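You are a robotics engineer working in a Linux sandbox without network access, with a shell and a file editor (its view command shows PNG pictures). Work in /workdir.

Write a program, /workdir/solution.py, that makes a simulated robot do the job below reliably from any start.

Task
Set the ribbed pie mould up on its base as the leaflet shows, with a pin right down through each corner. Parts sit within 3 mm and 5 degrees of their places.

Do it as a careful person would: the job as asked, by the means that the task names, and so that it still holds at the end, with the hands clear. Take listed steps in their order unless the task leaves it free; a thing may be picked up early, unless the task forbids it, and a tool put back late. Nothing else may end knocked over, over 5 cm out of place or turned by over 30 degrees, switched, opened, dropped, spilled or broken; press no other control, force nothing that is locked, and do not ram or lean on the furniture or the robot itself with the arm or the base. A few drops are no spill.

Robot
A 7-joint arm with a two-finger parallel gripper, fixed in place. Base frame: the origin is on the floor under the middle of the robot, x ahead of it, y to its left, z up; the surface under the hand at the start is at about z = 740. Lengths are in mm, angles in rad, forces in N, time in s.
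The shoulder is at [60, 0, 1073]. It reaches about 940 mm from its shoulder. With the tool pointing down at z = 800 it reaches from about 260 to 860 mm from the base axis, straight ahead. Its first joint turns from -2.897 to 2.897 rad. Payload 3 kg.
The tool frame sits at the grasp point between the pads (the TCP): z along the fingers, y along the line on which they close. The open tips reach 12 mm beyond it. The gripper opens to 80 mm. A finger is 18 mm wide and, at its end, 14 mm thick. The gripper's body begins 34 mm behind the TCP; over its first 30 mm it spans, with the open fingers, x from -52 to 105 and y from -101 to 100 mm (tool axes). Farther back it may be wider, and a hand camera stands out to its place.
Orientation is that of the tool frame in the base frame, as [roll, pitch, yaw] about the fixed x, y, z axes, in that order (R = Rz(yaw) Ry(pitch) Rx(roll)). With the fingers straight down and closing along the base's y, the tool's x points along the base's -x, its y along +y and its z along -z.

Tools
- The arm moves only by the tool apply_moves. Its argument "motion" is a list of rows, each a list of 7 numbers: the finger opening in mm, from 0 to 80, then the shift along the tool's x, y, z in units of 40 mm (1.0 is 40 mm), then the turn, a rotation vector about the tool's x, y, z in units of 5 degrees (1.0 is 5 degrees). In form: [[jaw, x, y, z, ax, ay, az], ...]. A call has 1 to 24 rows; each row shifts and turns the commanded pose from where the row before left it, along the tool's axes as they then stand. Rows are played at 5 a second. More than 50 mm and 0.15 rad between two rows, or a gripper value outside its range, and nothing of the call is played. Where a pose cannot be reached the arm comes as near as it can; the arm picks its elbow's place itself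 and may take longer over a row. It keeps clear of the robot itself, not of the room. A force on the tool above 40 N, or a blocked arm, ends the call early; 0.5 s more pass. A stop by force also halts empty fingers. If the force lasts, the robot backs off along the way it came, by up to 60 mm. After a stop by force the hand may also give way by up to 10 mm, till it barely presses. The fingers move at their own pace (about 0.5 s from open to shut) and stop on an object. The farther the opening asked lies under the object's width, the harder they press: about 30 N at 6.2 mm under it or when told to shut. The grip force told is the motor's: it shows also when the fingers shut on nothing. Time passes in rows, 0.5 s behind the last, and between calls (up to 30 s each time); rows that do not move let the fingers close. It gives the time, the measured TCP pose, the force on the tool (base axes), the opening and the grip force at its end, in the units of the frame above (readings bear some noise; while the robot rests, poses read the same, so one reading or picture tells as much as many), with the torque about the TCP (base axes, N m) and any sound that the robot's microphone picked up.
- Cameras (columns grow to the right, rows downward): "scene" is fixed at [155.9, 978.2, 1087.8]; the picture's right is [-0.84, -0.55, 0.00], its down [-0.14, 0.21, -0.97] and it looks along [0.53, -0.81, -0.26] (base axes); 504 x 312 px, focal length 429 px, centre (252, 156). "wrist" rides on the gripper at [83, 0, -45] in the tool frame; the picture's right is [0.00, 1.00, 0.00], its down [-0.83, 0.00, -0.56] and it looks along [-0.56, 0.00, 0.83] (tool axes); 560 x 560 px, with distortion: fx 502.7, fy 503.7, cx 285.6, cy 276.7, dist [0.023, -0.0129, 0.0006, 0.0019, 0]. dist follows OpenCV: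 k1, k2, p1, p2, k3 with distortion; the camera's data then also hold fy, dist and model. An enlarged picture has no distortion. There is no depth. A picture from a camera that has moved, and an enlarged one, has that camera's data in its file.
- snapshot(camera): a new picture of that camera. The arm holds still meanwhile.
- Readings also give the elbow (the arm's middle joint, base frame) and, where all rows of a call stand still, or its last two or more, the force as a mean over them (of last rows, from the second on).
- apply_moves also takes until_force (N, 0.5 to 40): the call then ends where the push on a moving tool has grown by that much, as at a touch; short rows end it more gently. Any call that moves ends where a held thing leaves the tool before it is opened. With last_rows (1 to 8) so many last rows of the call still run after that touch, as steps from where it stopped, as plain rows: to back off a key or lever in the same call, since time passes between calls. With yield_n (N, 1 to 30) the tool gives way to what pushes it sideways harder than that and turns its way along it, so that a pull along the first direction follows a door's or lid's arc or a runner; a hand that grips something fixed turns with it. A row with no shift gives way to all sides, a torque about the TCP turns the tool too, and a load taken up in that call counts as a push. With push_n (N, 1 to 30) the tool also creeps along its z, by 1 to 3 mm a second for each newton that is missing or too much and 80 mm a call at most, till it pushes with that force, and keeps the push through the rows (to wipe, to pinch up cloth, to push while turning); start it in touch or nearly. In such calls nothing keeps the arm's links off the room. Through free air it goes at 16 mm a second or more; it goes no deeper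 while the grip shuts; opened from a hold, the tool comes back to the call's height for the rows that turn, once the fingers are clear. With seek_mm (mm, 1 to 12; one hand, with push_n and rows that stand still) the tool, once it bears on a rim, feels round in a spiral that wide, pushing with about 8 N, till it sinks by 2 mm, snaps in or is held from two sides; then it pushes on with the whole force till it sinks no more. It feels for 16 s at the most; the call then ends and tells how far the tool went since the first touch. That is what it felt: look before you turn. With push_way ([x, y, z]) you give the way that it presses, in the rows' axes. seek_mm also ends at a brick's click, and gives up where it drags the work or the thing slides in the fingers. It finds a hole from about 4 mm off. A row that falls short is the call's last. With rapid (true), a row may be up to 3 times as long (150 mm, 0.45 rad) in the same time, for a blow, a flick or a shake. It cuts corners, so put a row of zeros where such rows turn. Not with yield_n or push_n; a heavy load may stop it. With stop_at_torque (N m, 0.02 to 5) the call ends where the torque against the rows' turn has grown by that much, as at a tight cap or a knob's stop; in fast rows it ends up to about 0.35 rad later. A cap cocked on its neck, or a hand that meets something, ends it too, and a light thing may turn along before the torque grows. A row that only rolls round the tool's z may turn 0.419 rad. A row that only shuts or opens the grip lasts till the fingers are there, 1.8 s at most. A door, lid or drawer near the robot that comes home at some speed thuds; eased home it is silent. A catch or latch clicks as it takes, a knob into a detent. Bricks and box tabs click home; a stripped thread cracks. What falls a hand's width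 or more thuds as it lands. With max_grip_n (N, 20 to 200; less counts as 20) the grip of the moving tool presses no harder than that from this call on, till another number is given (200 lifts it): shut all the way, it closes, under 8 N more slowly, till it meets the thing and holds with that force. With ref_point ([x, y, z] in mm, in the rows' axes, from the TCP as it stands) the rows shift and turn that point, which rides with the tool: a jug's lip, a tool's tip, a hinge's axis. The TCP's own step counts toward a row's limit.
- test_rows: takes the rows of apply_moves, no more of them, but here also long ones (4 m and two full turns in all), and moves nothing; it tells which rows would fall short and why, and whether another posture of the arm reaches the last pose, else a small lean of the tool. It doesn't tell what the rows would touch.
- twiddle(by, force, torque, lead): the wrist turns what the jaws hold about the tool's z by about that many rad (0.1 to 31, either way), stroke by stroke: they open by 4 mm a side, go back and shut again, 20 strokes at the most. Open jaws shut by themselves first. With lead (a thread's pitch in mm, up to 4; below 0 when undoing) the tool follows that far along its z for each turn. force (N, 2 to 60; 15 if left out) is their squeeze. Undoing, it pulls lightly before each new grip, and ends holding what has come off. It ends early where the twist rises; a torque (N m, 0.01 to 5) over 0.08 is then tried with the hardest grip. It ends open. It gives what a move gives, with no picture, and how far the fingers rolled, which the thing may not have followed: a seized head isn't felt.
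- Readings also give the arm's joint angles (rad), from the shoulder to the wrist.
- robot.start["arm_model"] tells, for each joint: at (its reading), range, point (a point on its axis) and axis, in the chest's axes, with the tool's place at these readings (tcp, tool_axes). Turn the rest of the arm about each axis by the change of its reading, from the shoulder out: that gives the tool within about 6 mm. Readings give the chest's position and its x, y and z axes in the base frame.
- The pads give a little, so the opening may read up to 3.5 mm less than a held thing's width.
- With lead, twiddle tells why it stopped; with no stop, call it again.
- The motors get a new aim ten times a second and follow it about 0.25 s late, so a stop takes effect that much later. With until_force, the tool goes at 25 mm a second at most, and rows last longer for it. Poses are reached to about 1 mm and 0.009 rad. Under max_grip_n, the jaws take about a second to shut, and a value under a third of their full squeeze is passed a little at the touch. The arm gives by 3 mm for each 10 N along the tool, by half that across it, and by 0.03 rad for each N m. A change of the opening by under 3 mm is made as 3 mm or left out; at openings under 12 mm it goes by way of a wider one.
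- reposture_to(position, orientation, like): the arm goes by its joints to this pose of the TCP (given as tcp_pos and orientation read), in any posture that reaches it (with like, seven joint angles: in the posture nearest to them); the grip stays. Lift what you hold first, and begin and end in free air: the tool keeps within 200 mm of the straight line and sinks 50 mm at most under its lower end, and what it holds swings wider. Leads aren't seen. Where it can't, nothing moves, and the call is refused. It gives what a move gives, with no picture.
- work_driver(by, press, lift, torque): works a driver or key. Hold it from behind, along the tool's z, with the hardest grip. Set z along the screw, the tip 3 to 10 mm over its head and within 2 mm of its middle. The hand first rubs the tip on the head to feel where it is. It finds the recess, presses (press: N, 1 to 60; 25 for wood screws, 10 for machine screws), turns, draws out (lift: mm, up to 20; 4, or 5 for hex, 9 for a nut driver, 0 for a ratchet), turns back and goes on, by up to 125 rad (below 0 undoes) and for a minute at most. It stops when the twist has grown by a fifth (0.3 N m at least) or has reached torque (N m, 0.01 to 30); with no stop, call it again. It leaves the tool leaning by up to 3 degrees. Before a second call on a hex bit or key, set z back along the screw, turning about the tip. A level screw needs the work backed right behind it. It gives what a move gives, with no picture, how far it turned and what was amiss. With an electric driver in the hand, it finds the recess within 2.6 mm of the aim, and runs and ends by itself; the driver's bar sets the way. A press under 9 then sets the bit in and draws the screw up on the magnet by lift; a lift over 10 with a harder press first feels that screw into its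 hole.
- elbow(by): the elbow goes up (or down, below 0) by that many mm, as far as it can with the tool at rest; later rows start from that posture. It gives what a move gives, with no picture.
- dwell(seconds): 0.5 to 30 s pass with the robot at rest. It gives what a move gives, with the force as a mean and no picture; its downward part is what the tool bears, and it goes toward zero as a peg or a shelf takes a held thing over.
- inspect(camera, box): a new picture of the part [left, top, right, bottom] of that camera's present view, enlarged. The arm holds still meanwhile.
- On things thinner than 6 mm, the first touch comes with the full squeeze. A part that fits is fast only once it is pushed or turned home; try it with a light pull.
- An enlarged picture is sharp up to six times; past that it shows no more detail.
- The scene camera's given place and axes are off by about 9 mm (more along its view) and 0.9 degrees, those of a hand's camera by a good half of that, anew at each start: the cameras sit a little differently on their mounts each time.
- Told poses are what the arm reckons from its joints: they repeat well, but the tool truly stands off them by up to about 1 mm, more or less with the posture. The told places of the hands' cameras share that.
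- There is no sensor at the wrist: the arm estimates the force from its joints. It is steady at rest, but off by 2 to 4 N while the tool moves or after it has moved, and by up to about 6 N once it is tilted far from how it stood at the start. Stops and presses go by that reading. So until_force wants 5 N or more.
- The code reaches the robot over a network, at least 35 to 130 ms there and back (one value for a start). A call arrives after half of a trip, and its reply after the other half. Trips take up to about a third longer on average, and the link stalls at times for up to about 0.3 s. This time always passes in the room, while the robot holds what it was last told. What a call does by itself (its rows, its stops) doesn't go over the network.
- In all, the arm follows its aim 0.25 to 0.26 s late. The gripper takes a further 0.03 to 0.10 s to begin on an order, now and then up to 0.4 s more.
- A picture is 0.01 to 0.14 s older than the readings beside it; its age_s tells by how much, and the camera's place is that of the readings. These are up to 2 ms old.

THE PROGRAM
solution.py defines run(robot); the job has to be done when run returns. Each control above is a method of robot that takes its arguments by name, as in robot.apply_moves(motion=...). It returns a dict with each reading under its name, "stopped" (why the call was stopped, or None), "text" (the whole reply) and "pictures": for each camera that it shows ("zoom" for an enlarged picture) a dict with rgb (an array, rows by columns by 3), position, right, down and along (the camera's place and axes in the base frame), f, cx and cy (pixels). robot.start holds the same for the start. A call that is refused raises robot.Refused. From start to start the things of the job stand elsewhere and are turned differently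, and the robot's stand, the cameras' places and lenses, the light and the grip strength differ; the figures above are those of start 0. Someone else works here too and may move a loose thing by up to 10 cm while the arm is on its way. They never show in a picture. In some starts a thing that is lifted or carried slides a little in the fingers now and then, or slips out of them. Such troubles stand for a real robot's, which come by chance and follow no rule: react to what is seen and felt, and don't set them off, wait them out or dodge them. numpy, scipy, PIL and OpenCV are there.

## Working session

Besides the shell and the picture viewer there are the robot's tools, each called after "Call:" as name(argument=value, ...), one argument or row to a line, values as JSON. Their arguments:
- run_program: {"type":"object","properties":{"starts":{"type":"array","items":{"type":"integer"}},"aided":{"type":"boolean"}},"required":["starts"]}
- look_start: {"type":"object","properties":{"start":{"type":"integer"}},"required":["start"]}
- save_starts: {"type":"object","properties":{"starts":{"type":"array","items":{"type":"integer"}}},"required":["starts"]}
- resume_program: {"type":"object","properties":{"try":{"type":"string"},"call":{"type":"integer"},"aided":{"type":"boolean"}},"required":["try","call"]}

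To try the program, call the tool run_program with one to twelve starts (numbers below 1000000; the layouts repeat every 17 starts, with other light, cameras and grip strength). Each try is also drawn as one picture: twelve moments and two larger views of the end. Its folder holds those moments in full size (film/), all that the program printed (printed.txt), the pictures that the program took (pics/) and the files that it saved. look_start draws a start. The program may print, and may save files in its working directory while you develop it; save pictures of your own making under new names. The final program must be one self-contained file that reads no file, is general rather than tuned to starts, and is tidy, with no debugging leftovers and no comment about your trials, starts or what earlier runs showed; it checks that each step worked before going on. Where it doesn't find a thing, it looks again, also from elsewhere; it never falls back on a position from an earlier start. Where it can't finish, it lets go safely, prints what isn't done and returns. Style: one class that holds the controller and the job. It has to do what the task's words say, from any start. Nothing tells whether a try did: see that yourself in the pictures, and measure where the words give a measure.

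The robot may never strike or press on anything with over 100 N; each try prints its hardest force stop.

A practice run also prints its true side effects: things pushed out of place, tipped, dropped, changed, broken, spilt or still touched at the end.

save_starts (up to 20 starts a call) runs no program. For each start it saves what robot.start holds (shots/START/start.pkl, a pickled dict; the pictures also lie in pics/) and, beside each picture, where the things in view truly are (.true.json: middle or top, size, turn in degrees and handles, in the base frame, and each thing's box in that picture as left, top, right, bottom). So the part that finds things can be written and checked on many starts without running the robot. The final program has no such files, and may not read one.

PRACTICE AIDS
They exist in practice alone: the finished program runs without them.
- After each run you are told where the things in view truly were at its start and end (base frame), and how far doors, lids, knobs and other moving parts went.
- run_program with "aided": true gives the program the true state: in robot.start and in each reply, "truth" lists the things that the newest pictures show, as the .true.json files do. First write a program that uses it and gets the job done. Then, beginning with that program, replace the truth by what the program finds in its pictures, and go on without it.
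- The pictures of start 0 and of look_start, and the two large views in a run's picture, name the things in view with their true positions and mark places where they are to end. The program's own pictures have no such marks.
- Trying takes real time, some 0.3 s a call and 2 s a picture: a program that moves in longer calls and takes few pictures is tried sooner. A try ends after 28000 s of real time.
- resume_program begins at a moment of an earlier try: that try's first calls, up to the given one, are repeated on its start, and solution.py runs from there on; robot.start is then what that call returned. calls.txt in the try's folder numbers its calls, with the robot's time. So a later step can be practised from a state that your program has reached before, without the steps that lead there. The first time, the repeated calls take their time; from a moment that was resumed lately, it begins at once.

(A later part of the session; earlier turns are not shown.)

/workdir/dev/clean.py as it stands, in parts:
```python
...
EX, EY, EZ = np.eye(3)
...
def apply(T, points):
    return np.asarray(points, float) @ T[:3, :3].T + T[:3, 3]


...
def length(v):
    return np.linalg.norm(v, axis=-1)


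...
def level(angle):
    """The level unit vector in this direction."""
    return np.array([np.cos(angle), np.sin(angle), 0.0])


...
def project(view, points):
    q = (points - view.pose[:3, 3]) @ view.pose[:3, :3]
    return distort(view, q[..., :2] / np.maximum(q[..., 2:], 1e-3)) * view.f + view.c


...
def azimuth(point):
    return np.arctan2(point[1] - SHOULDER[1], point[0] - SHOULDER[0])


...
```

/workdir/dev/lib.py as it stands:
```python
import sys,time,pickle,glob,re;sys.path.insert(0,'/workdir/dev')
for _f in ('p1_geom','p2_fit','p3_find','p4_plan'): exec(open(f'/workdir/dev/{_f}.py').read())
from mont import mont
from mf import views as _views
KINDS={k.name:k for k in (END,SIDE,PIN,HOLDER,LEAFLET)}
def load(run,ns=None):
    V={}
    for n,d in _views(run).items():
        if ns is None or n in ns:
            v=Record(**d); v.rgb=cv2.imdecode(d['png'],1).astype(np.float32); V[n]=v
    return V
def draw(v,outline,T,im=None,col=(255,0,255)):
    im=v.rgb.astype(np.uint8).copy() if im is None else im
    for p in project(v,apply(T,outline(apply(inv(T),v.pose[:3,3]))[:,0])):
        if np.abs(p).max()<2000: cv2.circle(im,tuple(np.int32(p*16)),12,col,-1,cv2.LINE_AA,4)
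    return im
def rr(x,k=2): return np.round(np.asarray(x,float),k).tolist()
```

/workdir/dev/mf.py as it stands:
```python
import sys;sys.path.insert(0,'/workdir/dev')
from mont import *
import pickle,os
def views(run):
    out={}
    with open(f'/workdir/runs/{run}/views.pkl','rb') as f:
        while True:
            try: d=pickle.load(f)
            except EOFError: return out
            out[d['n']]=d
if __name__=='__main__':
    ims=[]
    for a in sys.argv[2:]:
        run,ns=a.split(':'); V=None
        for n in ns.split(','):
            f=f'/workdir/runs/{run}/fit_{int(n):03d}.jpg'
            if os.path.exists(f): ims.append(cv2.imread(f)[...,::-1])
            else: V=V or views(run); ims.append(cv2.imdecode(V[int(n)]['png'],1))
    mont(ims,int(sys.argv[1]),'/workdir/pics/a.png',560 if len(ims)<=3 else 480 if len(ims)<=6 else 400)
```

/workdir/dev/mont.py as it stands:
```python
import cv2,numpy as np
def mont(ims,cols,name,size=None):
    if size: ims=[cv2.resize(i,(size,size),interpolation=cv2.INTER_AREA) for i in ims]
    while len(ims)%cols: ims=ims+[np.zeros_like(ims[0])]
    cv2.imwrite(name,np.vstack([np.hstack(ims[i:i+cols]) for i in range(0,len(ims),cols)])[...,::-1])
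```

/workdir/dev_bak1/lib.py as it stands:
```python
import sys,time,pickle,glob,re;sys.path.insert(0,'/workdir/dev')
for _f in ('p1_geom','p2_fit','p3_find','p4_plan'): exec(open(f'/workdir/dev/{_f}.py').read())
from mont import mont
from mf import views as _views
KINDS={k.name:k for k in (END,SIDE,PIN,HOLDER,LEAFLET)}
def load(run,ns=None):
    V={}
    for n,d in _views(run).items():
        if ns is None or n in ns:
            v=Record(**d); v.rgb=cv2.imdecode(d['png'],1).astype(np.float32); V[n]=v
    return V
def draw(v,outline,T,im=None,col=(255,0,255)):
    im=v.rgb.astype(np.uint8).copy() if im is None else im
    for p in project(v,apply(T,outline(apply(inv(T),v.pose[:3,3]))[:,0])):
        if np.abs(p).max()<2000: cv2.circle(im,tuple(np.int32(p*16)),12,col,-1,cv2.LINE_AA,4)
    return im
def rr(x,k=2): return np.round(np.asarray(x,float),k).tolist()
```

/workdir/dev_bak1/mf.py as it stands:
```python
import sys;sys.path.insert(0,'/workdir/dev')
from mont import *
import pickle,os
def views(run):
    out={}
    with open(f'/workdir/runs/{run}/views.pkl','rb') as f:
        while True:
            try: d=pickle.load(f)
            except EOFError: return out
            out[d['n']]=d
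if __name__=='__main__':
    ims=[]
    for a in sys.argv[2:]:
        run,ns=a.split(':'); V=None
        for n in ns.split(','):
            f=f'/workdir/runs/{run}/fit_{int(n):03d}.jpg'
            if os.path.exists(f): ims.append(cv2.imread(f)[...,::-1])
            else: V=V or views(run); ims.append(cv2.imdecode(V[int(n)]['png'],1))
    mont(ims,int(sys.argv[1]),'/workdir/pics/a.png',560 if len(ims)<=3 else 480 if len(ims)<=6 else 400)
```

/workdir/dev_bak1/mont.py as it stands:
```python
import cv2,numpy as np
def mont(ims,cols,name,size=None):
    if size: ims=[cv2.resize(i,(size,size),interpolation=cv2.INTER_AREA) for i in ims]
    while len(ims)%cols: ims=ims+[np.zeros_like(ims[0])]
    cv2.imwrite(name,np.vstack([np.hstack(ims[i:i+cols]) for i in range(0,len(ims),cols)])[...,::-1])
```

View /workdir/pics/a.png

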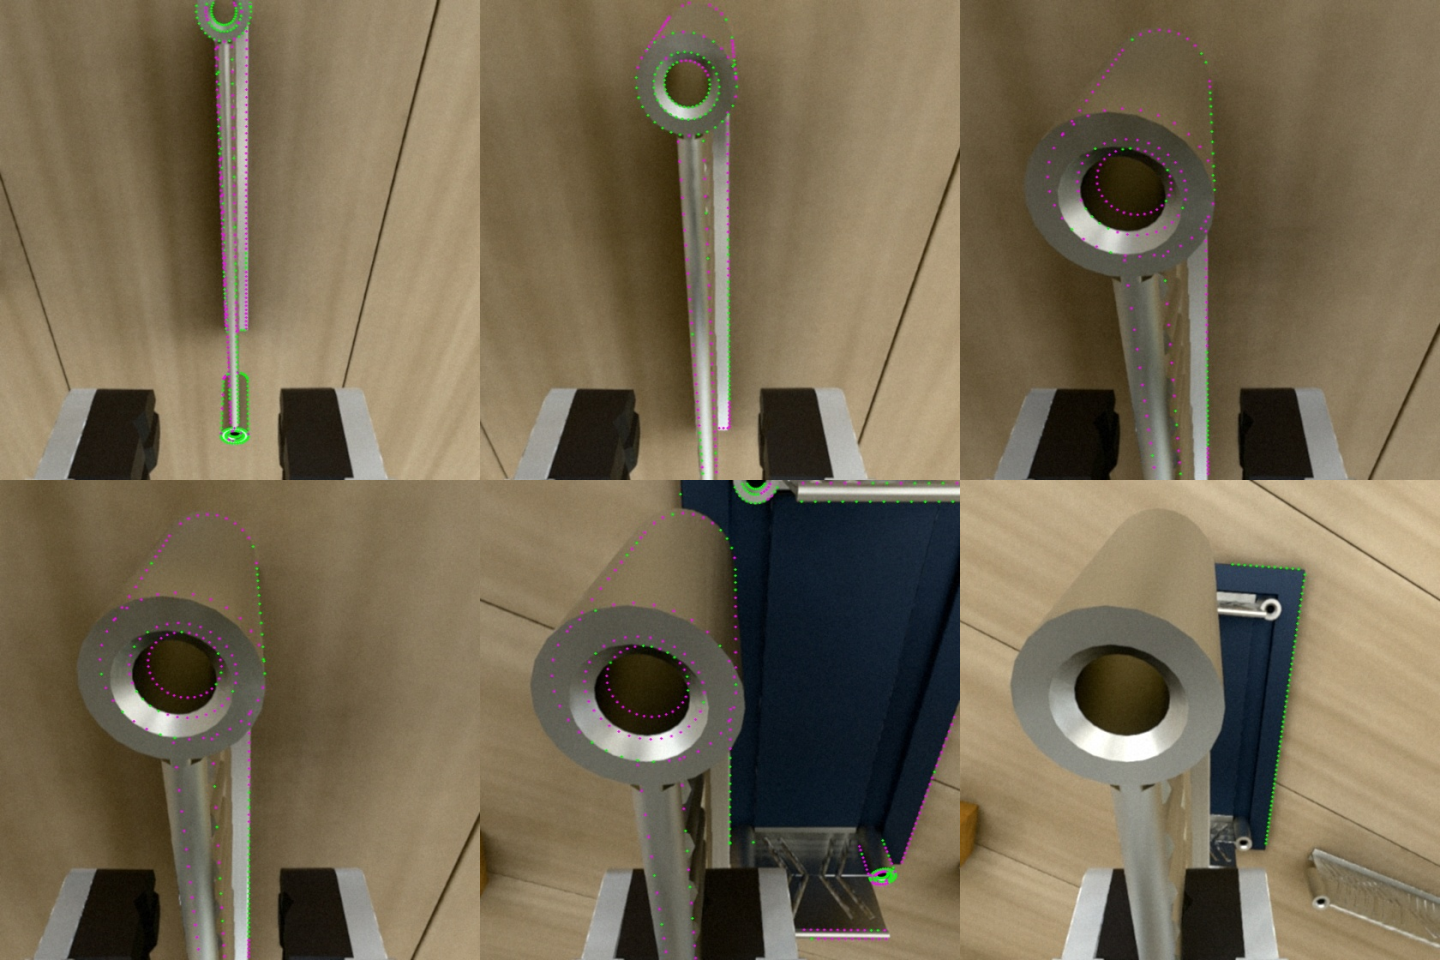

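```bash
cd /workdir/runs && python - <<'EOF'
import re,glob
for f in sorted(glob.glob('01[12]_*/trace.txt')+glob.glob('020*/trace.txt')):
    out=[];cur=None;kind='?'
    for l in open(f):
        if l.startswith('> pick'): kind=l.split()[2][0] if len(l.split())>2 else '?'
        if l.startswith('> put_'): cur=[]; out.append((kind,cur))
        if l.startswith('> check'): cur=None
        m=re.match(r'\s+height (\S+) xy',l)
        if m and cur is not None and prev.lstrip().startswith('#') and ('STOP' in prev): cur.append(round(float(m.group(1)),1))
        prev=l
    print(f[:12],' '.join(k+str(c) for k,c in out)[:220].replace(', ',','))
EOF
sed -n '635,720p' 020_start1/trace.txt | cut -c1-200
```

```text
011_start1/t e[5.8,1.7,1.7,1.6]
011_start2/t e[1.3] e[0.9] s[0.9] s[-0.0] p[-0.9] p[-0.4] p[-0.2] p[-0.6]
011_start3/t e[1.0] e[1.3]
011_start4/t e[1.1] e[0.6] s[1.1]
011_start5/t e[1.1] e[1.1] s[1.0] s[5.5,0.8] p[]
011_start6/t e[0.1] e[1.6,1.5,1.4] s[2.1,2.1,1.9,2.1]
011_start7/t e[1.4] e[0.8] s[1.2] s[1.1] p[0.8] p[1.8] p[2.4,1.9] p[1.6]
011_start8/t e[1.0] e[0.8] s[] s[1.0] s[1.1] p[0.7] p[0.3] p[-0.3] p[1.9]
012_start1/t e[1.7] e[1.4] s[]
012_start10/ e[1.0] e[]
012_start11/ e[1.6] e[1.3] s[0.8] s[5.3,0.9] p[0.4] p[-1.4] p[0.1] p[-0.2]
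012_start12/ e[1.4] e[1.3] s[0.8] s[0.6] p[1.1] p[0.5] p[0.0] p[-0.1]
012_start3/t e[1.0] e[1.1]
012_start5/t e[1.4] e[0.7] s[0.6] s[0.8] p[0.2] p[0.1] p[0.2] p[0.1]
012_start6/t e[-0.1] e[0.9] s[0.2] s[0.3] p[0.2] p[-0.3] p[13.4,14.0,13.9,14.1]
012_start9/t e[1.1] e[0.7] s[0.5] s[0.8] p[0.6] p[0.2] p[0.6] p[-1.1]
020_start1/t e[1.6] e[6.5,5.7,5.5,1.7] s[0.3] s[-0.0] s[0.6] p[-1.5] p[]
020_start10/ e[1.5] e[] e[1.5] s[] s[0.6] s[0.4] p[0.6] p[] p[0.4] p[7.0] p[56.1,56.0,56.3]
020_start3/t e[1.0] e[1.1] s[] s[-0.0] s[4.6,-0.1] p[0.2] p[53.7,53.5,53.5,53.7] p[-0.4] p[-1.2]
020_start6/t e[0.3] e[1.4] s[] s[] s[] s[] s[0.2] s[0.2] p[] p[] p[] p[] p[] p[]
  #306 t456.9 settle<settle rows 3 [831.9, 80.1, 825.3] F [-1.4, 0.0, 0.8] op 24.3 q [0.0, 1.1, 0.2, 1.1, -0.2, 1.0, -1.6]  
  #307 t458.1 settle<settle rows 3 [830.8, 79.3, 825.2] F [0.2, -0.2, 0.5] op 24.3 q [0.0, 1.1, 0.2, 1.1, -0.2, 1.0, -1.6]  
  #308 t459.3 settle<settle rows 3 [831.1, 79.3, 825.1] F [-0.7, -0.7, 0.2] op 24.3 q [0.0, 1.1, 0.2, 1.1, -0.2, 1.0, -1.6]  
   settled [[-0.29, -0.24, -0.1]]
  #309 t460.7 jaws<take rows 3 [831.1, 79.3, 825.3] F [-0.6, -0.4, -0.1] op 4.5 q [0.0, 1.1, 0.2, 1.1, -0.2, 1.0, -1.6]  
  #310 t462.1 glide<take rows 4 [831.3, 80.4, 860.9] F [-0.7, 0.5, -0.9] op 4.5 q [0.0, 1.0, 0.2, 1.1, -0.2, 1.1, -1.6]  
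  #311 t463.3 glide<take rows 3 [830.6, 81.0, 930.0] F [-0.2, 0.0, -0.2] op 4.5 q [0.0, 0.9, 0.2, 1.0, -0.2, 1.2, -1.6]  
> put_pin
> hover 
  #312 t466.3 travel<reach rows 12 [520.9, 307.8, 924.6] F [-0.2, -1.0, 0.0] op 4.5 q [0.5, 0.2, 0.1, 2.2, -0.0, 0.7, 0.2]  
  look v92 #313
   inhand truth-est [1.2, -0.3, 0.3] tilt 0 yaw -0.2
   fit measure_held v92 pin_outline sup 0.86 n 85 d [0.03, -0.31, 0.05] [0.1, -0.52, 0.0] doubt [0.47, 0.19, 0.61]
   fit track_base v92 mould_outline sup 0.47 n 504 d [-0.25, -0.9, -0.36] [0.0, 0.0, -0.18] doubt [0.08, 0.1, 0.17]
> refind_base
  #314 t468.2 travel<look_from rows 5 [573.5, 280.9, 1002.4] F [-3.5, 0.1, 0.7] op 4.5 q [0.4, 0.3, 0.1, 1.8, -0.0, 1.3, 0.0]  
  look v93 #315
   inhand truth-est [0.5, 0.1, 0.7] tilt 14 yaw -0.2
   fit track_base v93 box_outline sup 1.00 n 139 d [-0.35, -0.41, 0.16] [0.0, 0.0, -0.12] doubt [0.11, 0.07, 0.29]
  #316 t470.0 travel<reach rows 5 [521.9, 309.6, 924.0] F [-0.4, -0.5, 0.6] op 4.5 q [0.5, 0.2, 0.1, 2.2, -0.0, 0.7, 0.2]  
  look v94 #317
   inhand truth-est [0.5, 1.1, 1.0] tilt 1 yaw 0.5
   fit measure_held v94 pin_outline sup 0.85 n 84 d [0.22, 0.0, -5.71] [-0.21, -1.63, -0.0] doubt [0.47, 0.23, 0.67]
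   fit track_base v94 mould_outline sup 0.47 n 501 d [-0.06, -0.68, -0.45] [0.0, 0.0, -0.06] doubt [0.09, 0.1, 0.18]
  #318 t471.7 glide<put_pin rows 2 [521.8, 306.6, 902.7] F [-1.0, 1.1, 1.0] op 4.5 q [0.5, 0.3, 0.1, 2.2, -0.0, 0.7, 0.2]  
  look v95 #319
   inhand truth-est [-0.6, 0.8, 6.3] tilt 2 yaw 0.1
   fit measure_held v95 pin_outline sup 0.93 n 84 d [0.06, -0.01, 0.11] [0.02, -0.58, -0.0] doubt [0.47, 0.22, 0.67]
   fit track_base v95 mould_outline sup 0.48 n 479 d [0.03, -0.1, -0.37] [0.0, 0.0, -0.18] doubt [0.08, 0.08, 0.14]
! put_pin: the pin did not go down through the corner
> regroup
  #320 t472.8 glide<rise rows 1 [521.4, 307.0, 902.6] F [-1.0, 1.2, 1.0] op 4.5 q [0.5, 0.3, 0.1, 2.2, -0.0, 0.7, 0.2]  
> set_aside
> free_spots pin
  n 4 cpu 0.0
  #321 t475.9 travel<reach rows 12 [831.7, 77.6, 916.9] F [-1.3, -1.1, -0.2] op 4.5 q [0.0, 0.9, 0.2, 1.1, -0.2, 1.2, -1.6]  
  #322 t479.5 glide<touch_down rows 8 [831.6, 77.3, 855.2] F [-1.5, 0.6, 1.0] op 4.5 q [0.0, 1.0, 0.2, 1.1, -0.2, 1.1, -1.6] STOP stopped in row 8: the force on the tool changed by as much a 
  #323 t480.5 glide<rise rows 1 [831.5, 77.8, 856.0] F [-1.4, 0.8, -0.7] op 4.5 q [0.0, 1.0, 0.2, 1.1, -0.2, 1.1, -1.6]  
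> release
  #324 t481.7 jaws<release rows 3 [831.8, 78.5, 855.9] F [-1.5, -0.1, -0.2] op 16.3 q [0.0, 1.0, 0.2, 1.1, -0.2, 1.1, -1.6]  
  #325 t482.9 glide<rise rows 3 [831.1, 78.4, 886.4] F [-1.9, 0.6, -2.0] op 16.3 q [0.0, 1.0, 0.2, 1.1, -0.2, 1.1, -1.6]  
  #326 t484.1 glide<rise rows 3 [830.5, 77.3, 935.9] F [-1.2, -0.8, -0.3] op 16.3 q [0.0, 0.9, 0.2, 1.0, -0.2, 1.2, -1.6]  
> check
  #327 t486.7 travel<look_from rows 10 [639.9, 281.3, 985.2] F [-1.0, 0.1, -0.2] op 79.8 q [0.3, 0.4, 0.3, 1.8, -0.4, 1.0, -1.3]  
  look v96 #328
   fit track_base v96 box_outline sup 0.81 n 78 d [-0.08, 0.59, 0.49] [0.0, 0.0, 0.24] doubt [0.19, 0.1, 0.39]
   fit seated v96 wall_outline sup 0.71 n 43 d [0.3, 1.51, 0.01] [-0.04, 0.01, 0.05] doubt [0.58, 0.32, 0.3]
   fit seated v96 wall_outline sup 0.52 n 42 d [-0.05, 0.12, -0.01] [-0.01, -0.02, -0.48] doubt [0.48, 0.32, 0.3]
   fit seated v96 wall_outline sup 0.63 n 358 d [-0.05, -0.72, 0.27] [0.06, 0.02, -0.28] doubt [0.14, 0.25, 0.17]
   fit seated v96 wall_outline sup 0.52 n 247 d [0.79, -0.19, 0.02] [0.01, 0.04, 0.17] doubt [0.2, 0.34, 0.27]
   fit seated v96 ring_outline sup 0.67 n 62 d [2.15, -0.3, -0.59] [0.0, 0.0, -0.02] doubt [0.54, 0.6, 1.01]
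  seat [-1.51, 0.3, 0.01] 0.05 tilt [-0.04, 0.01]
  seat [-0.12, -0.05, -0.01] -0.48 tilt [-0.01, -0.02]
  seat [-0.05, -0.72, 0.27] -0.28 tilt [0.02, -0.06]
  seat [0.79, -0.19, 0.02] 0.17 tilt [0.04, -0.01]
  seat [2.15, -0.3, -0.59] -0.02 tilt [0.0, 0.0]
   fit seated v96 ring_outline sup 0.00 n 62 d [0.0, -0.0, 0.0] [0.0, 0.0, 0.0] doubt [2.0, 0.7, 2.0]
   fit seated v96 ring_outline sup 0.02 n 62 d [-0.51, 0.03, 0.38] [0.0, 0.0, -0.05] doubt [1.35, 0.69, 1.69]
   fit seated v96 ring_outline sup 0.00 n 62 d [0.0, -0.0, 0.0] [0.0, 0.0, 0.0] doubt [2.0, 0.7, 2.0]
  loose [('pin', [821.0, 123.0, 822.0]), ('pin', [812.0, 164.0, 822.0])] fallen [] leaflet True
> seek
  #329 t491.6 travel<look_from rows 19 [746.3, 64.0, 1076.1] F [-1.7, 0.0, 0.1] op 79.8 q [0.1, 0.6, -0.0, 1.2, 0.0, 1.5, -0.0]  
  look v97 #330
> note_fallen 
   fit fit_lying v97 pin_outline sup 0.63 n 61 d [2.19, 0.09, 1.85] [1.66, 2.35, -0.0] doubt [1.0, 2.82, 1.49]
   fit fit_lying v97 pin_outline sup 0.26 n 142 d [1.05, 0.17, 0.79] [0.2, 0.0, -0.02] doubt [1.65, 2.82, 0.62]
   fit fit_lying v97 pin_outline sup 0.53 n 71 d [-0.67, -0.08, 0.4] [0.41, 0.15, -0.01] doubt [1.56, 2.82, 0.83]
   fit fit_lying v97 pin_outline sup 0.27 n 138 d [0.73, -0.07, 1.34] [0.4, -0.0, 0.02] doubt [1.64, 2.82, 0.66]
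   fit fit_lying v97 pin_outline sup 0.27 n 138 d [-2.63, 0.21, 0.93] [2.36, -0.6, 0.02] doubt [0.79, 2.81, 1.6]
   fit fit_lying v97 pin_outline sup 0.52 n 62 d [-0.75, 0.18, 1.1] [0.36, -0.0, 0.01] doubt [0.67, 2.83, 1.68]
  #331 t495.4 travel<look_from rows 9 [811.6, 160.0, 926.5] F [-0.7, 0.3, -0.5] op 79.8 q [0.3, 0.9, -0.1, 1.1, 0.1, 1.2, 0.6]  
  look v98 #332
  #333 t499.1 travel<look_from rows 14 [845.3, 38.1, 915.9] F [-0.5, -0.5, 0.2] op 79.8 q [-0.1, 0.9, 0.2, 1.1, -0.1, 1.1, -1.1]  
  look v99 #334
   fit fit_lying v98 pin_outline sup 0.00 n 139 d [0.0, -0.0, 0.0] [0.0, 0.0, 0.0] doubt [4.47, 2.95, 5.0]
  #335 t502.7 travel<look_from rows 14 [813.4, 158.7, 925.3] F [-2.5, -1.2, 0.2] op 79.8 q [0.3, 0.9, -0.1, 1.1, 0.1, 1.2, 0.6]  
  look v100 #336
  #337 t506.2 travel<look_from rows 14 [847.2, 37.4, 916.2] F [-0.3, 0.4, 0.6] op 79.8 q [-0.1, 0.9, 0.2, 1.0, -0.1, 1.1, -1.1]  
  look v101 #338
   fit fit_lying v100 pin_outline sup 0.00 n 189 d [0.25, 0.03, 0.0] [0.09, -0.32, 0.0] doubt [4.06, 2.98, 5.0]
  #339 t509.9 travel<look_from rows 14 [811.5, 157.4, 925.1] F [-0.7, -0.3, -0.7] op 79.8 q [0.2, 0.9, -0.1, 1.1, 0.1, 1.2, 0.6]  
  look v102 #340
  #341 t513.4 travel<look_from rows 14 [845.3, 37.9, 916.0] F [-0.7, -0.4, 1.6] op 79.8 q [-0.1, 0.9, 0.2, 1.1, -0.1, 1.1, -1.1]  
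  look v103 #342
   fit fit_lying v102 pin_outline sup 0.00 n 124 d [0.0, 0.0, -0.0] [0.0, -0.0, 0.0] doubt [5.0, 3.0, 5.0]
> count_pins
```

```bash
cd /workdir/runs && sed -n '720,760p' 020_start1/trace.txt | cut -c1-170; cd /workdir; python dev/mf.py 3 020_start1:92,94,95,96,104,88
```

```text
> count_pins
  #343 t516.4 travel<look_from rows 11 [741.0, 76.6, 999.8] F [0.1, 0.0, 0.3] op 79.8 q [0.1, 0.5, 0.1, 1.6, -0.0, 1.1, -0.1]  
  look v104 #344
   fit pins_in v104 ring_outline sup 0.00 n 62 d [0.0, 0.0, 0.0] [0.0, 0.0, 0.0] doubt [3.0, 2.0, 0.5]
   fit pins_in v104 ring_outline sup 0.00 n 62 d [0.0, 0.0, 0.0] [0.0, 0.0, 0.0] doubt [3.0, 2.0, 0.5]
   fit pins_in v104 ring_outline sup 0.73 n 62 d [2.68, -2.22, 0.12] [0.0, 0.0, 0.81] doubt [0.32, 0.5, 0.49]
   fit pins_in v104 ring_outline sup 0.74 n 62 d [-1.7, 0.44, -0.04] [0.0, 0.0, -0.08] doubt [0.35, 0.49, 0.49]
> survey
  #345 t522.1 travel<look_from rows 24 [144.2, 400.8, 1076.0] F [0.0, 0.3, 0.9] op 79.8 q [0.7, -0.4, 0.6, 2.3, 0.2, 1.3, -0.2]  
  #346 t522.9 travel<look_from rows 1 [119.5, 391.7, 1075.6] F [0.1, 1.8, 0.4] op 79.8 q [0.8, -0.4, 0.6, 2.4, 0.2, 1.3, -0.2]  
  #347 t523.7 glide<travel rows 1 [121.1, 396.3, 1073.4] F [-0.9, 0.0, 0.3] op 79.8 q [0.8, -0.4, 0.6, 2.4, 0.2, 1.3, -0.2]  
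  look v105 #349
  #350 t527.6 travel<look_from rows 7 [332.2, 293.5, 1073.5] F [-2.4, 0.5, 0.1] op 79.8 q [1.1, -0.3, -0.2, 2.4, -0.1, 1.3, 0.1]  
  look v106 #351
  #352 t529.7 travel<look_from rows 7 [451.5, 78.3, 1073.4] F [-1.1, 1.5, -0.2] op 79.8 q [0.7, -0.4, -0.5, 2.4, -0.2, 1.3, 0.2]  
  look v107 #354
  #355 t533.4 travel<look_from rows 7 [428.2, -154.0, 1073.5] F [-0.8, 1.5, 0.2] op 79.8 q [0.0, -0.4, -0.4, 2.4, -0.1, 1.3, 0.1]  
  look v108 #357
  #358 t537.0 travel<look_from rows 8 [689.3, -166.2, 1073.2] F [-2.4, -0.7, 0.5] op 79.8 q [-0.2, 0.4, -0.0, 1.5, 0.0, 1.3, -0.0]  
  look v109 #359
  #360 t539.3 travel<look_from rows 7 [705.4, 83.1, 1073.8] F [-1.1, -0.7, -0.2] op 79.8 q [0.0, 0.4, 0.1, 1.5, -0.1, 1.3, 0.0]  
  look v110 #361
  #362 t541.6 travel<look_from rows 7 [626.3, 317.8, 1072.8] F [-1.0, -0.6, 0.9] op 79.8 q [0.3, 0.4, 0.3, 1.5, -0.1, 1.3, 0.1]  
  look v111 #363
  #364 t543.8 travel<look_from rows 7 [465.8, 506.3, 1073.8] F [-0.4, -0.3, -0.1] op 79.8 q [0.5, 0.4, 0.5, 1.6, -0.2, 1.3, 0.1]  
  look v112 #366
  #367 t547.4 travel<look_from rows 7 [246.5, 622.5, 1073.7] F [-0.2, 0.3, 0.0] op 79.8 q [1.0, 0.4, 0.3, 1.5, -0.1, 1.3, 0.1]  
  look v113 #368
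> note_fallen 
   fit fit_lying v105 pin_outline sup 0.23 n 143 d [-0.33, 0.22, -0.62] [0.05, 0.28, 0.01] doubt [0.88, 2.59, 3.22]
   fit fit_lying v105 pin_outline sup 0.06 n 143 d [0.47, 0.14, 0.31] [-0.05, -0.0, -0.0] doubt [0.66, 2.88, 3.05]
   fit fit_lying v105 pin_outline sup 0.26 n 143 d [-0.46, -0.67, 3.45] [-0.66, -1.12, -0.01] doubt [0.59, 2.83, 1.66]
   fit fit_lying v105 pin_outline sup 0.21 n 143 d [0.98, -0.23, 0.24] [0.56, 0.87, -0.0] doubt [2.02, 2.82, 1.12]
   fit fit_lying v105 pin_outline sup 0.14 n 143 d [1.99, 0.6, 1.37] [-0.51, 1.01, -0.01] doubt [1.81, 2.76, 1.64]
   fit fit_lying v105 pin_outline sup 0.10 n 143 d [-1.75, -0.42, -2.18] [0.1, -0.0, 0.01] doubt [1.65, 2.85, 0.87]
   fit fit_lying v108 pin_outline sup 0.29 n 54 d [-0.22, 0.34, 0.9] [1.07, 1.19, 0.0] doubt [2.23, 2.52, 2.94]
   fit fit_lying v108 pin_outline sup 0.15 n 143 d [0.59, 0.05, 0.19] [-0.04, 0.21, 0.0] doubt [1.1, 2.59, 3.62]
   fit fit_lying v108 pin_outline sup 0.10 n 92 d [-0.59, -0.03, -0.05] [0.42, -1.89, 0.0] doubt [1.24, 2.75, 2.9]
   fit fit_lying v108 pin_outline sup 0.16 n 105 d [1.42, -0.04, -0.12] [0.14, 0.72, -0.0] doubt [0.87, 2.81, 1.89]
   fit fit_lying v108 pin_outline sup 0.22 n 107 d [0.45, 0.56, 2.58] [0.04, 0.01, -0.05] doubt [2.77, 2.37, 2.32]
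   fit fit_lying v108 pin_outline sup 0.15 n 70 d [-0.16, 0.09, -0.86] [-0.77, 0.0, 0.06] doubt [3.22, 2.42, 2.2]
```

View /workdir/pics/a.png

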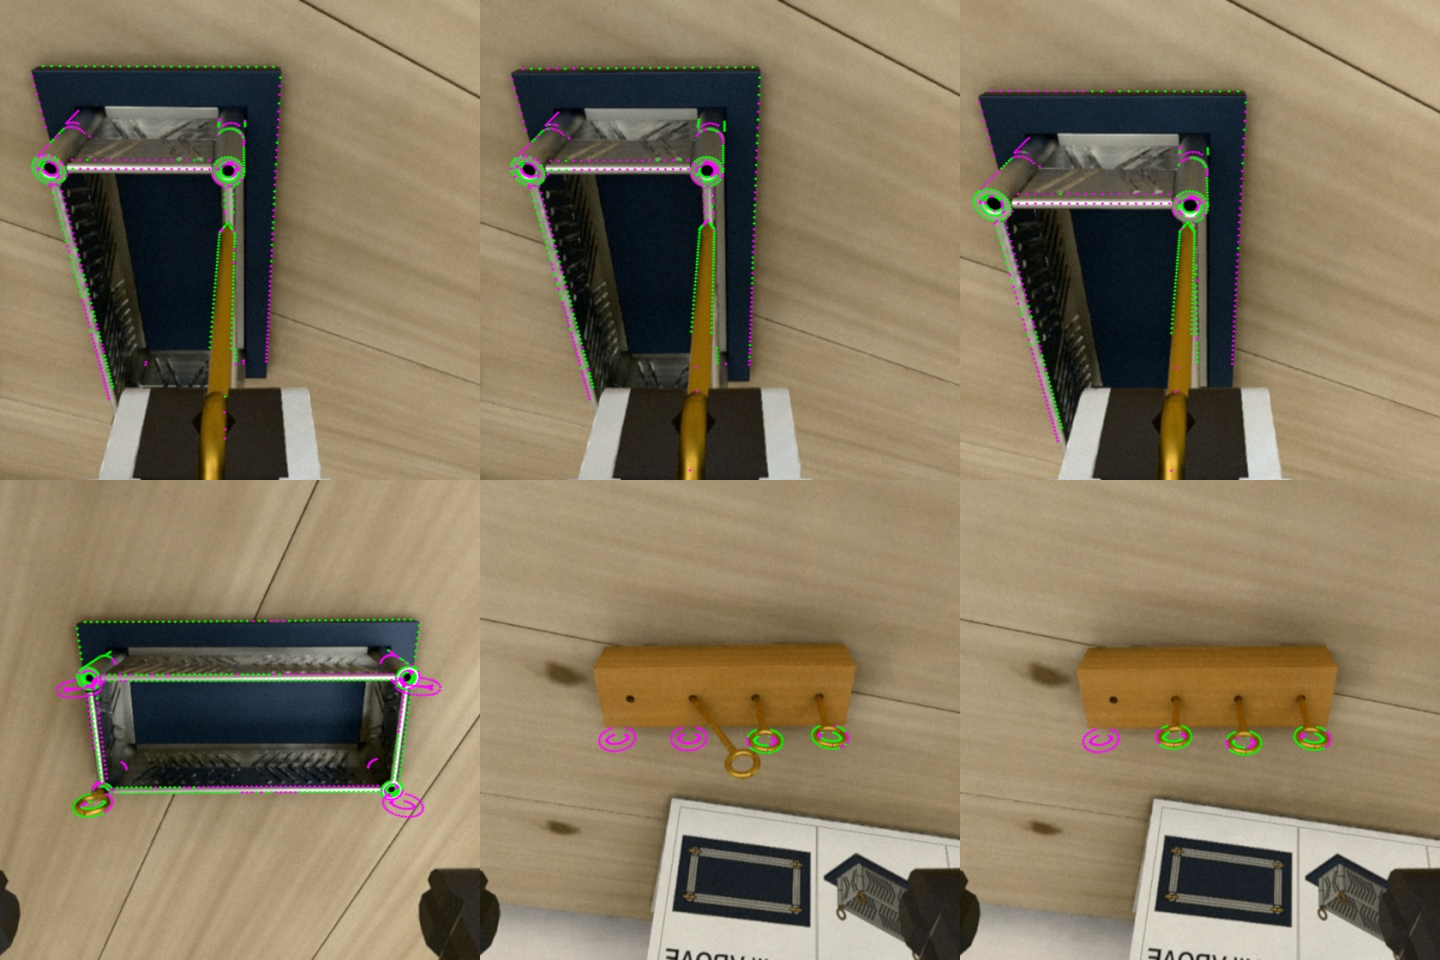

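```bash
cd /workdir/runs && python - <<'EOF'
import re,glob
for f in sorted(glob.glob('0*/trace.txt')):
    out=[];first=False;kind='?'
    for l in open(f):
        if l.startswith('> pick'): kind=l.split()[2][0] if len(l.split())>2 else '?'
        if l.startswith('> put_'): first=True
        m=re.match(r'\s+inhand truth-est \[(\S+), (\S+), (\S+)\] tilt (\S+)',l)
        if m and first: out.append(f'{kind}({m.group(1)},{m.group(3)},{m.group(4)})'); first=False
    if out: print(f[:12],' '.join(out)[:200])
EOF
cd /workdir; python - <<'EOF'
exec(open('/workdir/dev/lib.py').read())
ims=[]
for run in ('020_start1','020_start3','020_start10','012_start5','012_start9','012_start11','012_start12','011_start2','011_start7','011_start8'):
    V=load(run); vs=[v for v in V.values() if v.held and v.held[0]=='pin']
    v=vs[1]; T=v.tool@v.held[1]; p=project(v,apply(T,(0,0,-9))).astype(int)
    c=v.rgb[p[1]-90:p[1]+70,p[0]-45:p[0]+45].astype(np.uint8)
    c=np.pad(c,((0,160-c.shape[0]),(0,0),(0,0)))
    ims.append(cv2.resize(c,None,fx=3.3,fy=3.3,interpolation=cv2.INTER_CUBIC))
cv2.imwrite('pics/a.png',np.vstack([np.hstack(ims[:5]),np.hstack(ims[5:])])[...,::-1])
EOF
```

```text
012_start1/t e(1.5,-0.8,0) e(1.5,0.1,0) s(0.6,-0.1,1)
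012_start10/ e(2.1,-0.0,1)
012_start11/ e(1.6,-0.4,0) e(1.6,0.2,0) s(1.0,0.4,0) s(0.4,0.8,0) p(1.4,-0.5,0) p(0.9,1.0,0) p(1.9,-0.3,1) p(0.7,0.5,1)
012_start12/ e(1.2,0.2,0) e(1.0,-0.3,0) s(0.1,-0.4,0) s(0.2,-0.1,0) p(0.6,-1.0,0) p(0.2,-0.1,0) p(1.7,-0.2,0) p(1.0,1.1,0)
012_start3/t e(0.4,-0.7,0) e(0.5,-1.5,0)
012_start5/t e(2.0,-0.5,0) e(0.8,0.7,0) s(2.2,1.0,0) s(2.2,0.4,1) p(1.2,0.7,1) p(1.6,0.9,1) p(1.7,1.1,1) p(1.1,1.3,0)
012_start6/t e(1.1,-1.1,0) e(1.2,-1.4,1) s(0.6,0.3,1) s(0.4,0.4,0) p(0.8,0.4,0) p(0.4,0.7,0) p(-0.1,0.1,0)
012_start9/t e(0.1,-0.0,1) e(1.0,0.3,0) s(0.6,0.7,1) s(1.3,0.1,0) p(2.1,-0.5,1) p(1.3,1.1,0) p(0.7,0.3,0) p(0.7,1.0,1)
020_start1/t e(2.4,-0.5,0) e(2.4,0.2,0) s(0.5,5.1,0) s(1.0,1.0,0) s(1.6,2.0,1) p(0.6,0.3,0) p(1.2,0.3,0)
020_start10/ e(1.5,0.3,0) e(2.9,0.8,0) e(2.2,1.2,0) s(1.2,1.1,0) s(1.7,1.7,1) s(0.9,1.4,0) p(0.8,1.1,0) p(2.1,1.4,0) p(2.4,1.3,0) p(1.5,-15.5,1) p(1.1,1.5,1)
020_start3/t e(-0.2,-0.4,1) e(0.1,-0.5,0) s(0.8,-0.4,0) s(1.3,-0.2,0) s(0.1,-0.8,0) p(0.6,-0.2,0) p(1.5,0.6,0) p(1.2,0.4,1) p(1.5,0.6,0)
020_start6/t e(2.3,-4.3,0) e(2.1,-1.6,1) s(1.0,-2.7,1) s(2.0,-1.5,0) s(2.4,-2.0,0) s(1.9,-3.1,0) s(1.5,-2.2,0) s(2.3,-1.1,0) p(1.1,-2.8,1) p(1.2,-3.5,0) p(0.4,-2.0,1) p(0.5,-2.7,1) p(0.9,-3.2,1) p(0.9,-2.5,0)
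```

View /workdir/pics/a.png

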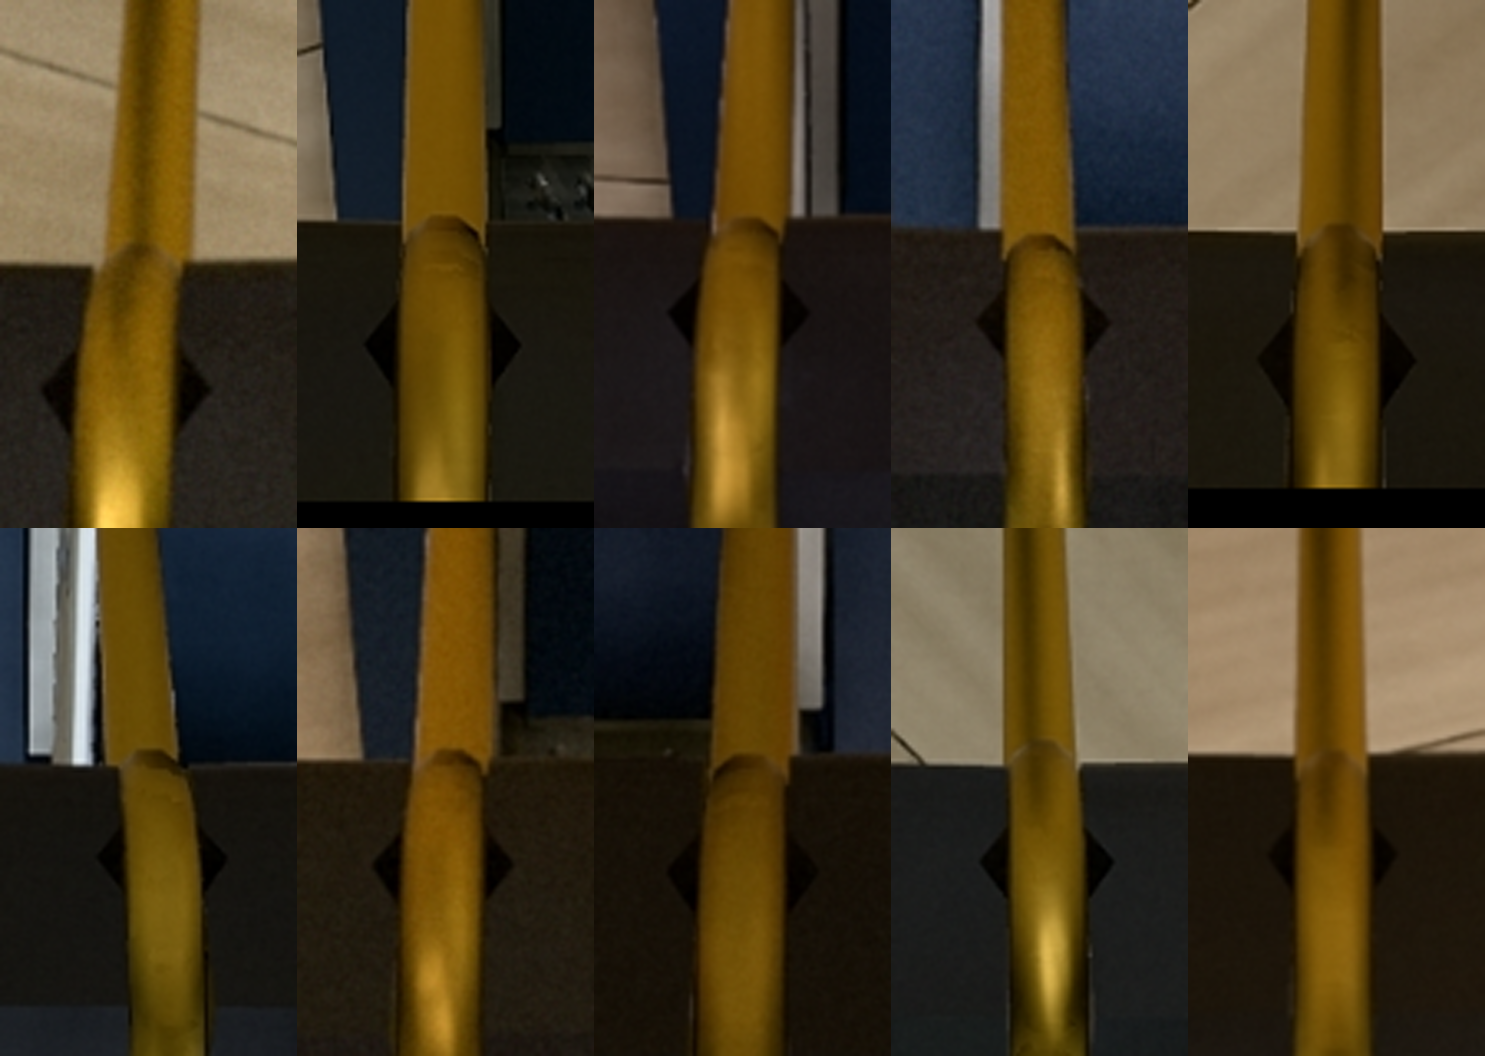

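```bash
cd /workdir; python - <<'EOF'
exec(open('/workdir/dev/lib.py').read())
import os
rows=[];R=[]
for run in sorted(os.listdir('runs')):
    if run[:3] not in ('012','020') or run=='020_start6': continue
    V=_views(run); prev=None; e=[]
    for n,d in V.items():
        if d['held'] and d['truth'] and prev is not None and prev['held'] and d['held'][0]!='pin':
            T=d['tool']@d['held'][1]; c=apply(T,(0,0,30.9))
            for x in d['truth']:
                if d['held'][0] in x['name'] and length(x['centre']-c)<4:
                    err=x['centre']-c; e.append(err@d['tool'][:3,:3]); rows.append((err,d['tool'],d['held'][0]))
        prev=d
    print(run,len(e),rr(np.mean(e,0)))
A=[];b=[]
for err,T,k in rows:
    rad=level(azimuth(T[:3,3])); A.append(np.c_[T[:3,:3],rad,np.cross(EZ,rad)]); b.append(err)
x,res,*_=np.linalg.lstsq(np.vstack(A),np.concatenate(b),rcond=None); print(rr(x),np.sqrt(res/len(b)/3),len(b))
for k in ('end','side'): print(k,rr(np.mean([e@T[:3,:3] for e,T,kk in rows if kk==k],0)))
EOF
grep -n -B32 -A42 -- "-15.5" runs/020_start10/trace.txt | cut -c1-175
```

```text
012_start1 3 [-1.17, 0.19, 0.08]
012_start10 1 [-1.7, -0.54, -0.15]
012_start11 5 [-0.55, 0.38, 0.18]
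012_start12 4 [-0.75, -0.44, 0.3]
012_start3 2 [0.15, 0.05, 0.39]
012_start5 4 [-0.78, -0.35, -0.66]
012_start6 4 [-0.72, -0.19, -0.1]
012_start9 4 [-0.46, -0.63, -0.14]
020_start1 7 [-1.24, 0.22, -0.08]
020_start10 9 [-1.0, 0.66, -0.77]
020_start3 10 [-0.29, 0.05, 0.38]
[-0.6, 0.02, -0.08, 0.05, 0.24] [0.61627076] 53
end [-0.88, 0.03, 0.04]
side [-0.62, 0.1, -0.18]
626-  seat [-0.37, -0.3, -0.67] -0.17 tilt [0.0, 0.0]
627-  seat [0.21, -0.25, -1.57] 0.39 tilt [0.0, 0.0]
628-  seat [1.16, -0.26, -0.21] 0.53 tilt [0.0, 0.0]
629-> pick pin
630-> count_pins
631-  #294 t451.6 travel<look_from rows 16 [587.8, -64.8, 986.4] F [0.3, 0.5, 1.0] op 80.2 q [-0.0, 0.1, -0.1, 2.2, 0.0, 0.8, -0.0]  
632-  look v86 #295
633-   fit pins_in v86 ring_outline sup 0.00 n 62 d [-0.0, 0.0, 0.0] [0.0, 0.0, -0.0] doubt [3.0, 2.0, 0.5]
634-   fit pins_in v86 ring_outline sup 0.00 n 62 d [0.0, 0.0, 0.0] [0.0, 0.0, -0.0] doubt [3.0, 2.0, 0.5]
635-   fit pins_in v86 ring_outline sup 0.00 n 62 d [-0.0, 0.0, 0.0] [0.0, 0.0, -0.0] doubt [3.0, 2.0, 0.5]
636-   fit pins_in v86 ring_outline sup 0.87 n 62 d [1.92, -0.38, 0.03] [0.0, 0.0, 0.61] doubt [0.38, 0.48, 0.49]
637-> plan_grip  
638-  grip ([680.0, -1.0, 824.0], [0.0, 0.0, 3.0], 'lean', [-2.0, 0.0, 0.0], 'reach', 180.52, 'op', 24.4) cpu 0.9
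639-> take 
640-  #296 t455.9 travel<reach rows 14 [680.6, -1.3, 914.0] F [0.4, 1.2, 1.2] op 24.3 q [-0.0, 0.4, 0.0, 1.9, -0.1, 0.8, -1.4]  
641-  look v87 #297
642-   fit remeasure v87 box_outline sup 0.92 n 51 d [-0.64, 0.93, 0.66] [0.0, 0.0, 0.07] doubt [0.53, 0.3, 0.75]
643-  #298 t459.0 glide<take rows 5 [678.5, -1.5, 854.9] F [-0.8, -0.6, 0.6] op 24.3 q [-0.0, 0.5, 0.0, 2.0, -0.1, 0.7, -1.4]  
644-  look v88 #299
645-   fit remeasure v88 box_outline sup 0.96 n 53 d [-0.77, -0.44, -0.2] [0.0, 0.0, -0.1] doubt [0.41, 0.17, 0.42]
646-  #300 t461.0 glide<take rows 3 [679.9, -2.6, 825.2] F [0.1, 0.0, 1.7] op 24.3 q [-0.0, 0.6, 0.0, 1.9, -0.1, 0.6, -1.4]  
647-  look v89 #301
648-   fit remeasure v89 box_outline sup 0.96 n 55 d [0.34, -0.04, -0.64] [0.0, 0.0, 0.02] doubt [0.36, 0.12, 0.27]
649-  #302 t462.3 settle<settle rows 3 [679.8, -1.7, 824.5] F [0.8, -0.3, 0.8] op 24.3 q [-0.0, 0.6, 0.0, 1.9, -0.1, 0.6, -1.4]  
650-   settled [[0.1, 0.27, 0.22]]
651-  #303 t463.6 jaws<take rows 3 [679.7, -1.3, 824.6] F [0.8, -0.3, 1.1] op 4.6 q [-0.0, 0.6, 0.0, 1.9, -0.1, 0.6, -1.4]  
652-  #304 t465.0 glide<take rows 4 [679.1, -0.7, 859.3] F [0.7, -1.0, 0.2] op 3.8 q [-0.0, 0.5, 0.0, 2.0, -0.1, 0.7, -1.4]  
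653-  #305 t466.1 glide<take rows 3 [678.8, 1.1, 928.4] F [-0.1, 0.6, 0.1] op 3.0 q [-0.0, 0.4, 0.0, 1.9, -0.1, 0.8, -1.4]  
654-> put_pin
655-> hover 
656-  #306 t469.7 travel<reach rows 14 [785.6, 218.5, 925.0] F [-1.0, -0.3, 0.9] op 3.0 q [0.1, 0.9, 0.4, 1.2, -0.3, 1.1, -2.8]  
657-  look v90 #307
658:   inhand truth-est [1.5, -1.2, -15.5] tilt 1 yaw -0.8
659-   fit measure_held v90 pin_outline sup 0.82 n 89 d [-0.24, 0.09, -9.31] [-0.09, 1.79, 0.0] doubt [0.46, 0.21, 0.65]
660-   fit track_base v90 mould_outline sup 0.57 n 489 d [0.68, 0.07, 0.5] [0.0, 0.0, 0.12] doubt [0.09, 0.06, 0.17]
661-  #308 t471.2 glide<put_pin rows 2 [785.4, 219.1, 906.0] F [0.6, -0.1, 1.1] op 3.0 q [0.1, 0.9, 0.4, 1.1, -0.3, 1.2, -2.8]  
662-  look v91 #309
663-   inhand truth-est [3.0, -1.3, -5.5] tilt 1 yaw -0.6
664-   fit measure_held v91 pin_outline sup 0.79 n 89 d [0.05, 0.23, -0.0] [-0.41, 0.09, 0.0] doubt [0.47, 0.21, 0.65]
665-   fit track_base v91 mould_outline sup 0.57 n 426 d [0.03, 0.03, -0.07] [0.0, 0.0, 0.02] doubt [0.09, 0.07, 0.15]
666-   fit put_pin v91 mouth_outline sup 0.83 n 86 d [0.19, 0.58, 0.0] [0.0, 0.0, 0.0] doubt [0.18, 0.07, 0.29]
667-  #310 t472.6 settle<settle rows 3 [786.0, 219.8, 899.0] F [1.3, 0.6, 1.4] op 3.0 q [0.1, 0.9, 0.4, 1.1, -0.3, 1.2, -2.8]  
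668-  #311 t473.8 settle<settle rows 3 [785.2, 219.6, 899.3] F [0.6, 1.0, 3.1] op 3.0 q [0.1, 0.9, 0.4, 1.2, -0.3, 1.2, -2.8]  
669-  #312 t474.9 settle<settle rows 3 [785.3, 220.0, 896.9] F [1.0, -0.2, 1.9] op 3.0 q [0.1, 0.9, 0.4, 1.1, -0.3, 1.2, -2.8]  
670-  #313 t476.1 settle<settle rows 3 [785.3, 220.0, 898.5] F [-0.1, -0.6, 1.5] op 3.0 q [0.1, 0.9, 0.4, 1.1, -0.3, 1.2, -2.8]  
671-  #314 t477.2 settle<settle rows 3 [786.4, 219.7, 898.1] F [0.6, 0.3, 1.8] op 3.0 q [0.1, 0.9, 0.4, 1.1, -0.3, 1.2, -2.8]  
672-  #315 t478.4 settle<settle rows 3 [785.1, 219.8, 899.0] F [0.0, -0.2, 1.6] op 3.0 q [0.1, 0.9, 0.4, 1.1, -0.3, 1.2, -2.8]  
673-   settled [[-0.46, -0.58, 0.7]]
674-   height 67.5 xy [-0.49, -0.09]
675-  #316 t483.2 glide<rise rows 21 [785.5, 219.7, 838.4] F [-0.9, 0.2, 6.2] op 3.0 q [0.1, 1.0, 0.3, 1.1, -0.3, 1.1, -2.8]  
676-   height 6.9 xy [-0.12, -0.2]
677-  #317 t485.1 glide<rise rows 12 [786.7, 219.7, 838.5] F [0.6, 0.2, 1.9] op 3.0 q [0.1, 1.0, 0.3, 1.1, -0.3, 1.1, -2.8] STOP stopped in row 7: the force on the tool change
678-   height 7.0 xy [1.12, -0.29]
679-   height 7.0 xy [1.12, -0.29]
680-  #318 t487.2 glide<rise rows 8 [785.9, 218.9, 900.7] F [0.4, 0.8, 0.5] op 3.0 q [0.1, 0.9, 0.4, 1.1, -0.3, 1.2, -2.8]  
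681-  #319 t488.0 glide<put_pin rows 1 [785.3, 219.9, 905.8] F [-0.1, 0.2, 0.2] op 3.0 q [0.1, 0.9, 0.4, 1.1, -0.3, 1.2, -2.8]  
682-  look v92 #320
683-   inhand truth-est [2.4, -1.0, -6.1] tilt 0 yaw -0.4
684-   fit measure_held v92 pin_outline sup 0.76 n 106 d [0.23, -0.17, -8.77] [-0.25, -1.28, -0.0] doubt [0.47, 0.14, 0.64]
685-   fit track_base v92 mould_outline sup 0.40 n 444 d [-1.69, -0.51, -1.11] [0.0, 0.0, -0.05] doubt [0.14, 0.1, 0.24]
686-! put_pin: the pin did not go down through the corner
687-> regroup
688-  #321 t489.0 glide<rise rows 1 [785.3, 219.9, 905.7] F [-0.2, 0.3, 0.1] op 3.0 q [0.1, 0.9, 0.4, 1.1, -0.3, 1.2, -2.8]  
689-> set_aside
690-> free_spots pin
691-  n 8 cpu 0.0
692-  #322 t492.4 travel<reach rows 14 [674.5, -47.7, 928.0] F [0.7, 1.2, 0.8] op 3.0 q [-0.2, 0.4, 0.1, 1.9, -0.0, 0.8, -1.5]  
693-  #323 t496.1 glide<touch_down rows 8 [675.8, -48.9, 850.1] F [-0.2, 0.9, 0.6] op 3.0 q [-0.2, 0.5, 0.1, 1.9, -0.0, 0.7, -1.5]  
694-  #324 t499.0 glide<touch_down rows 15 [676.1, -48.9, 841.4] F [0.1, 1.3, 1.9] op 3.0 q [-0.2, 0.5, 0.1, 1.9, -0.0, 0.7, -1.5] STOP stopped in row 11: the force on the too
695-  #325 t499.7 glide<rise rows 1 [676.0, -48.8, 842.3] F [0.0, 1.2, 1.3] op 3.0 q [-0.2, 0.5, 0.1, 1.9, -0.0, 0.7, -1.5]  
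696-> release
697-  #326 t500.9 jaws<release rows 3 [675.9, -48.8, 842.4] F [-0.1, 1.2, 1.6] op 16.0 q [-0.2, 0.5, 0.1, 1.9, -0.0, 0.7, -1.5]  
698-  #327 t502.3 glide<rise rows 4 [675.3, -48.6, 873.0] F [0.1, 0.5, 1.3] op 16.0 q [-0.2, 0.5, 0.1, 2.0, -0.0, 0.7, -1.5]  
699-  #328 t503.2 glide<rise rows 2 [675.0, -48.6, 922.3] F [-0.3, 1.0, 0.5] op 16.0 q [-0.2, 0.4, 0.1, 1.9, -0.0, 0.8, -1.5]  
700-> check
```

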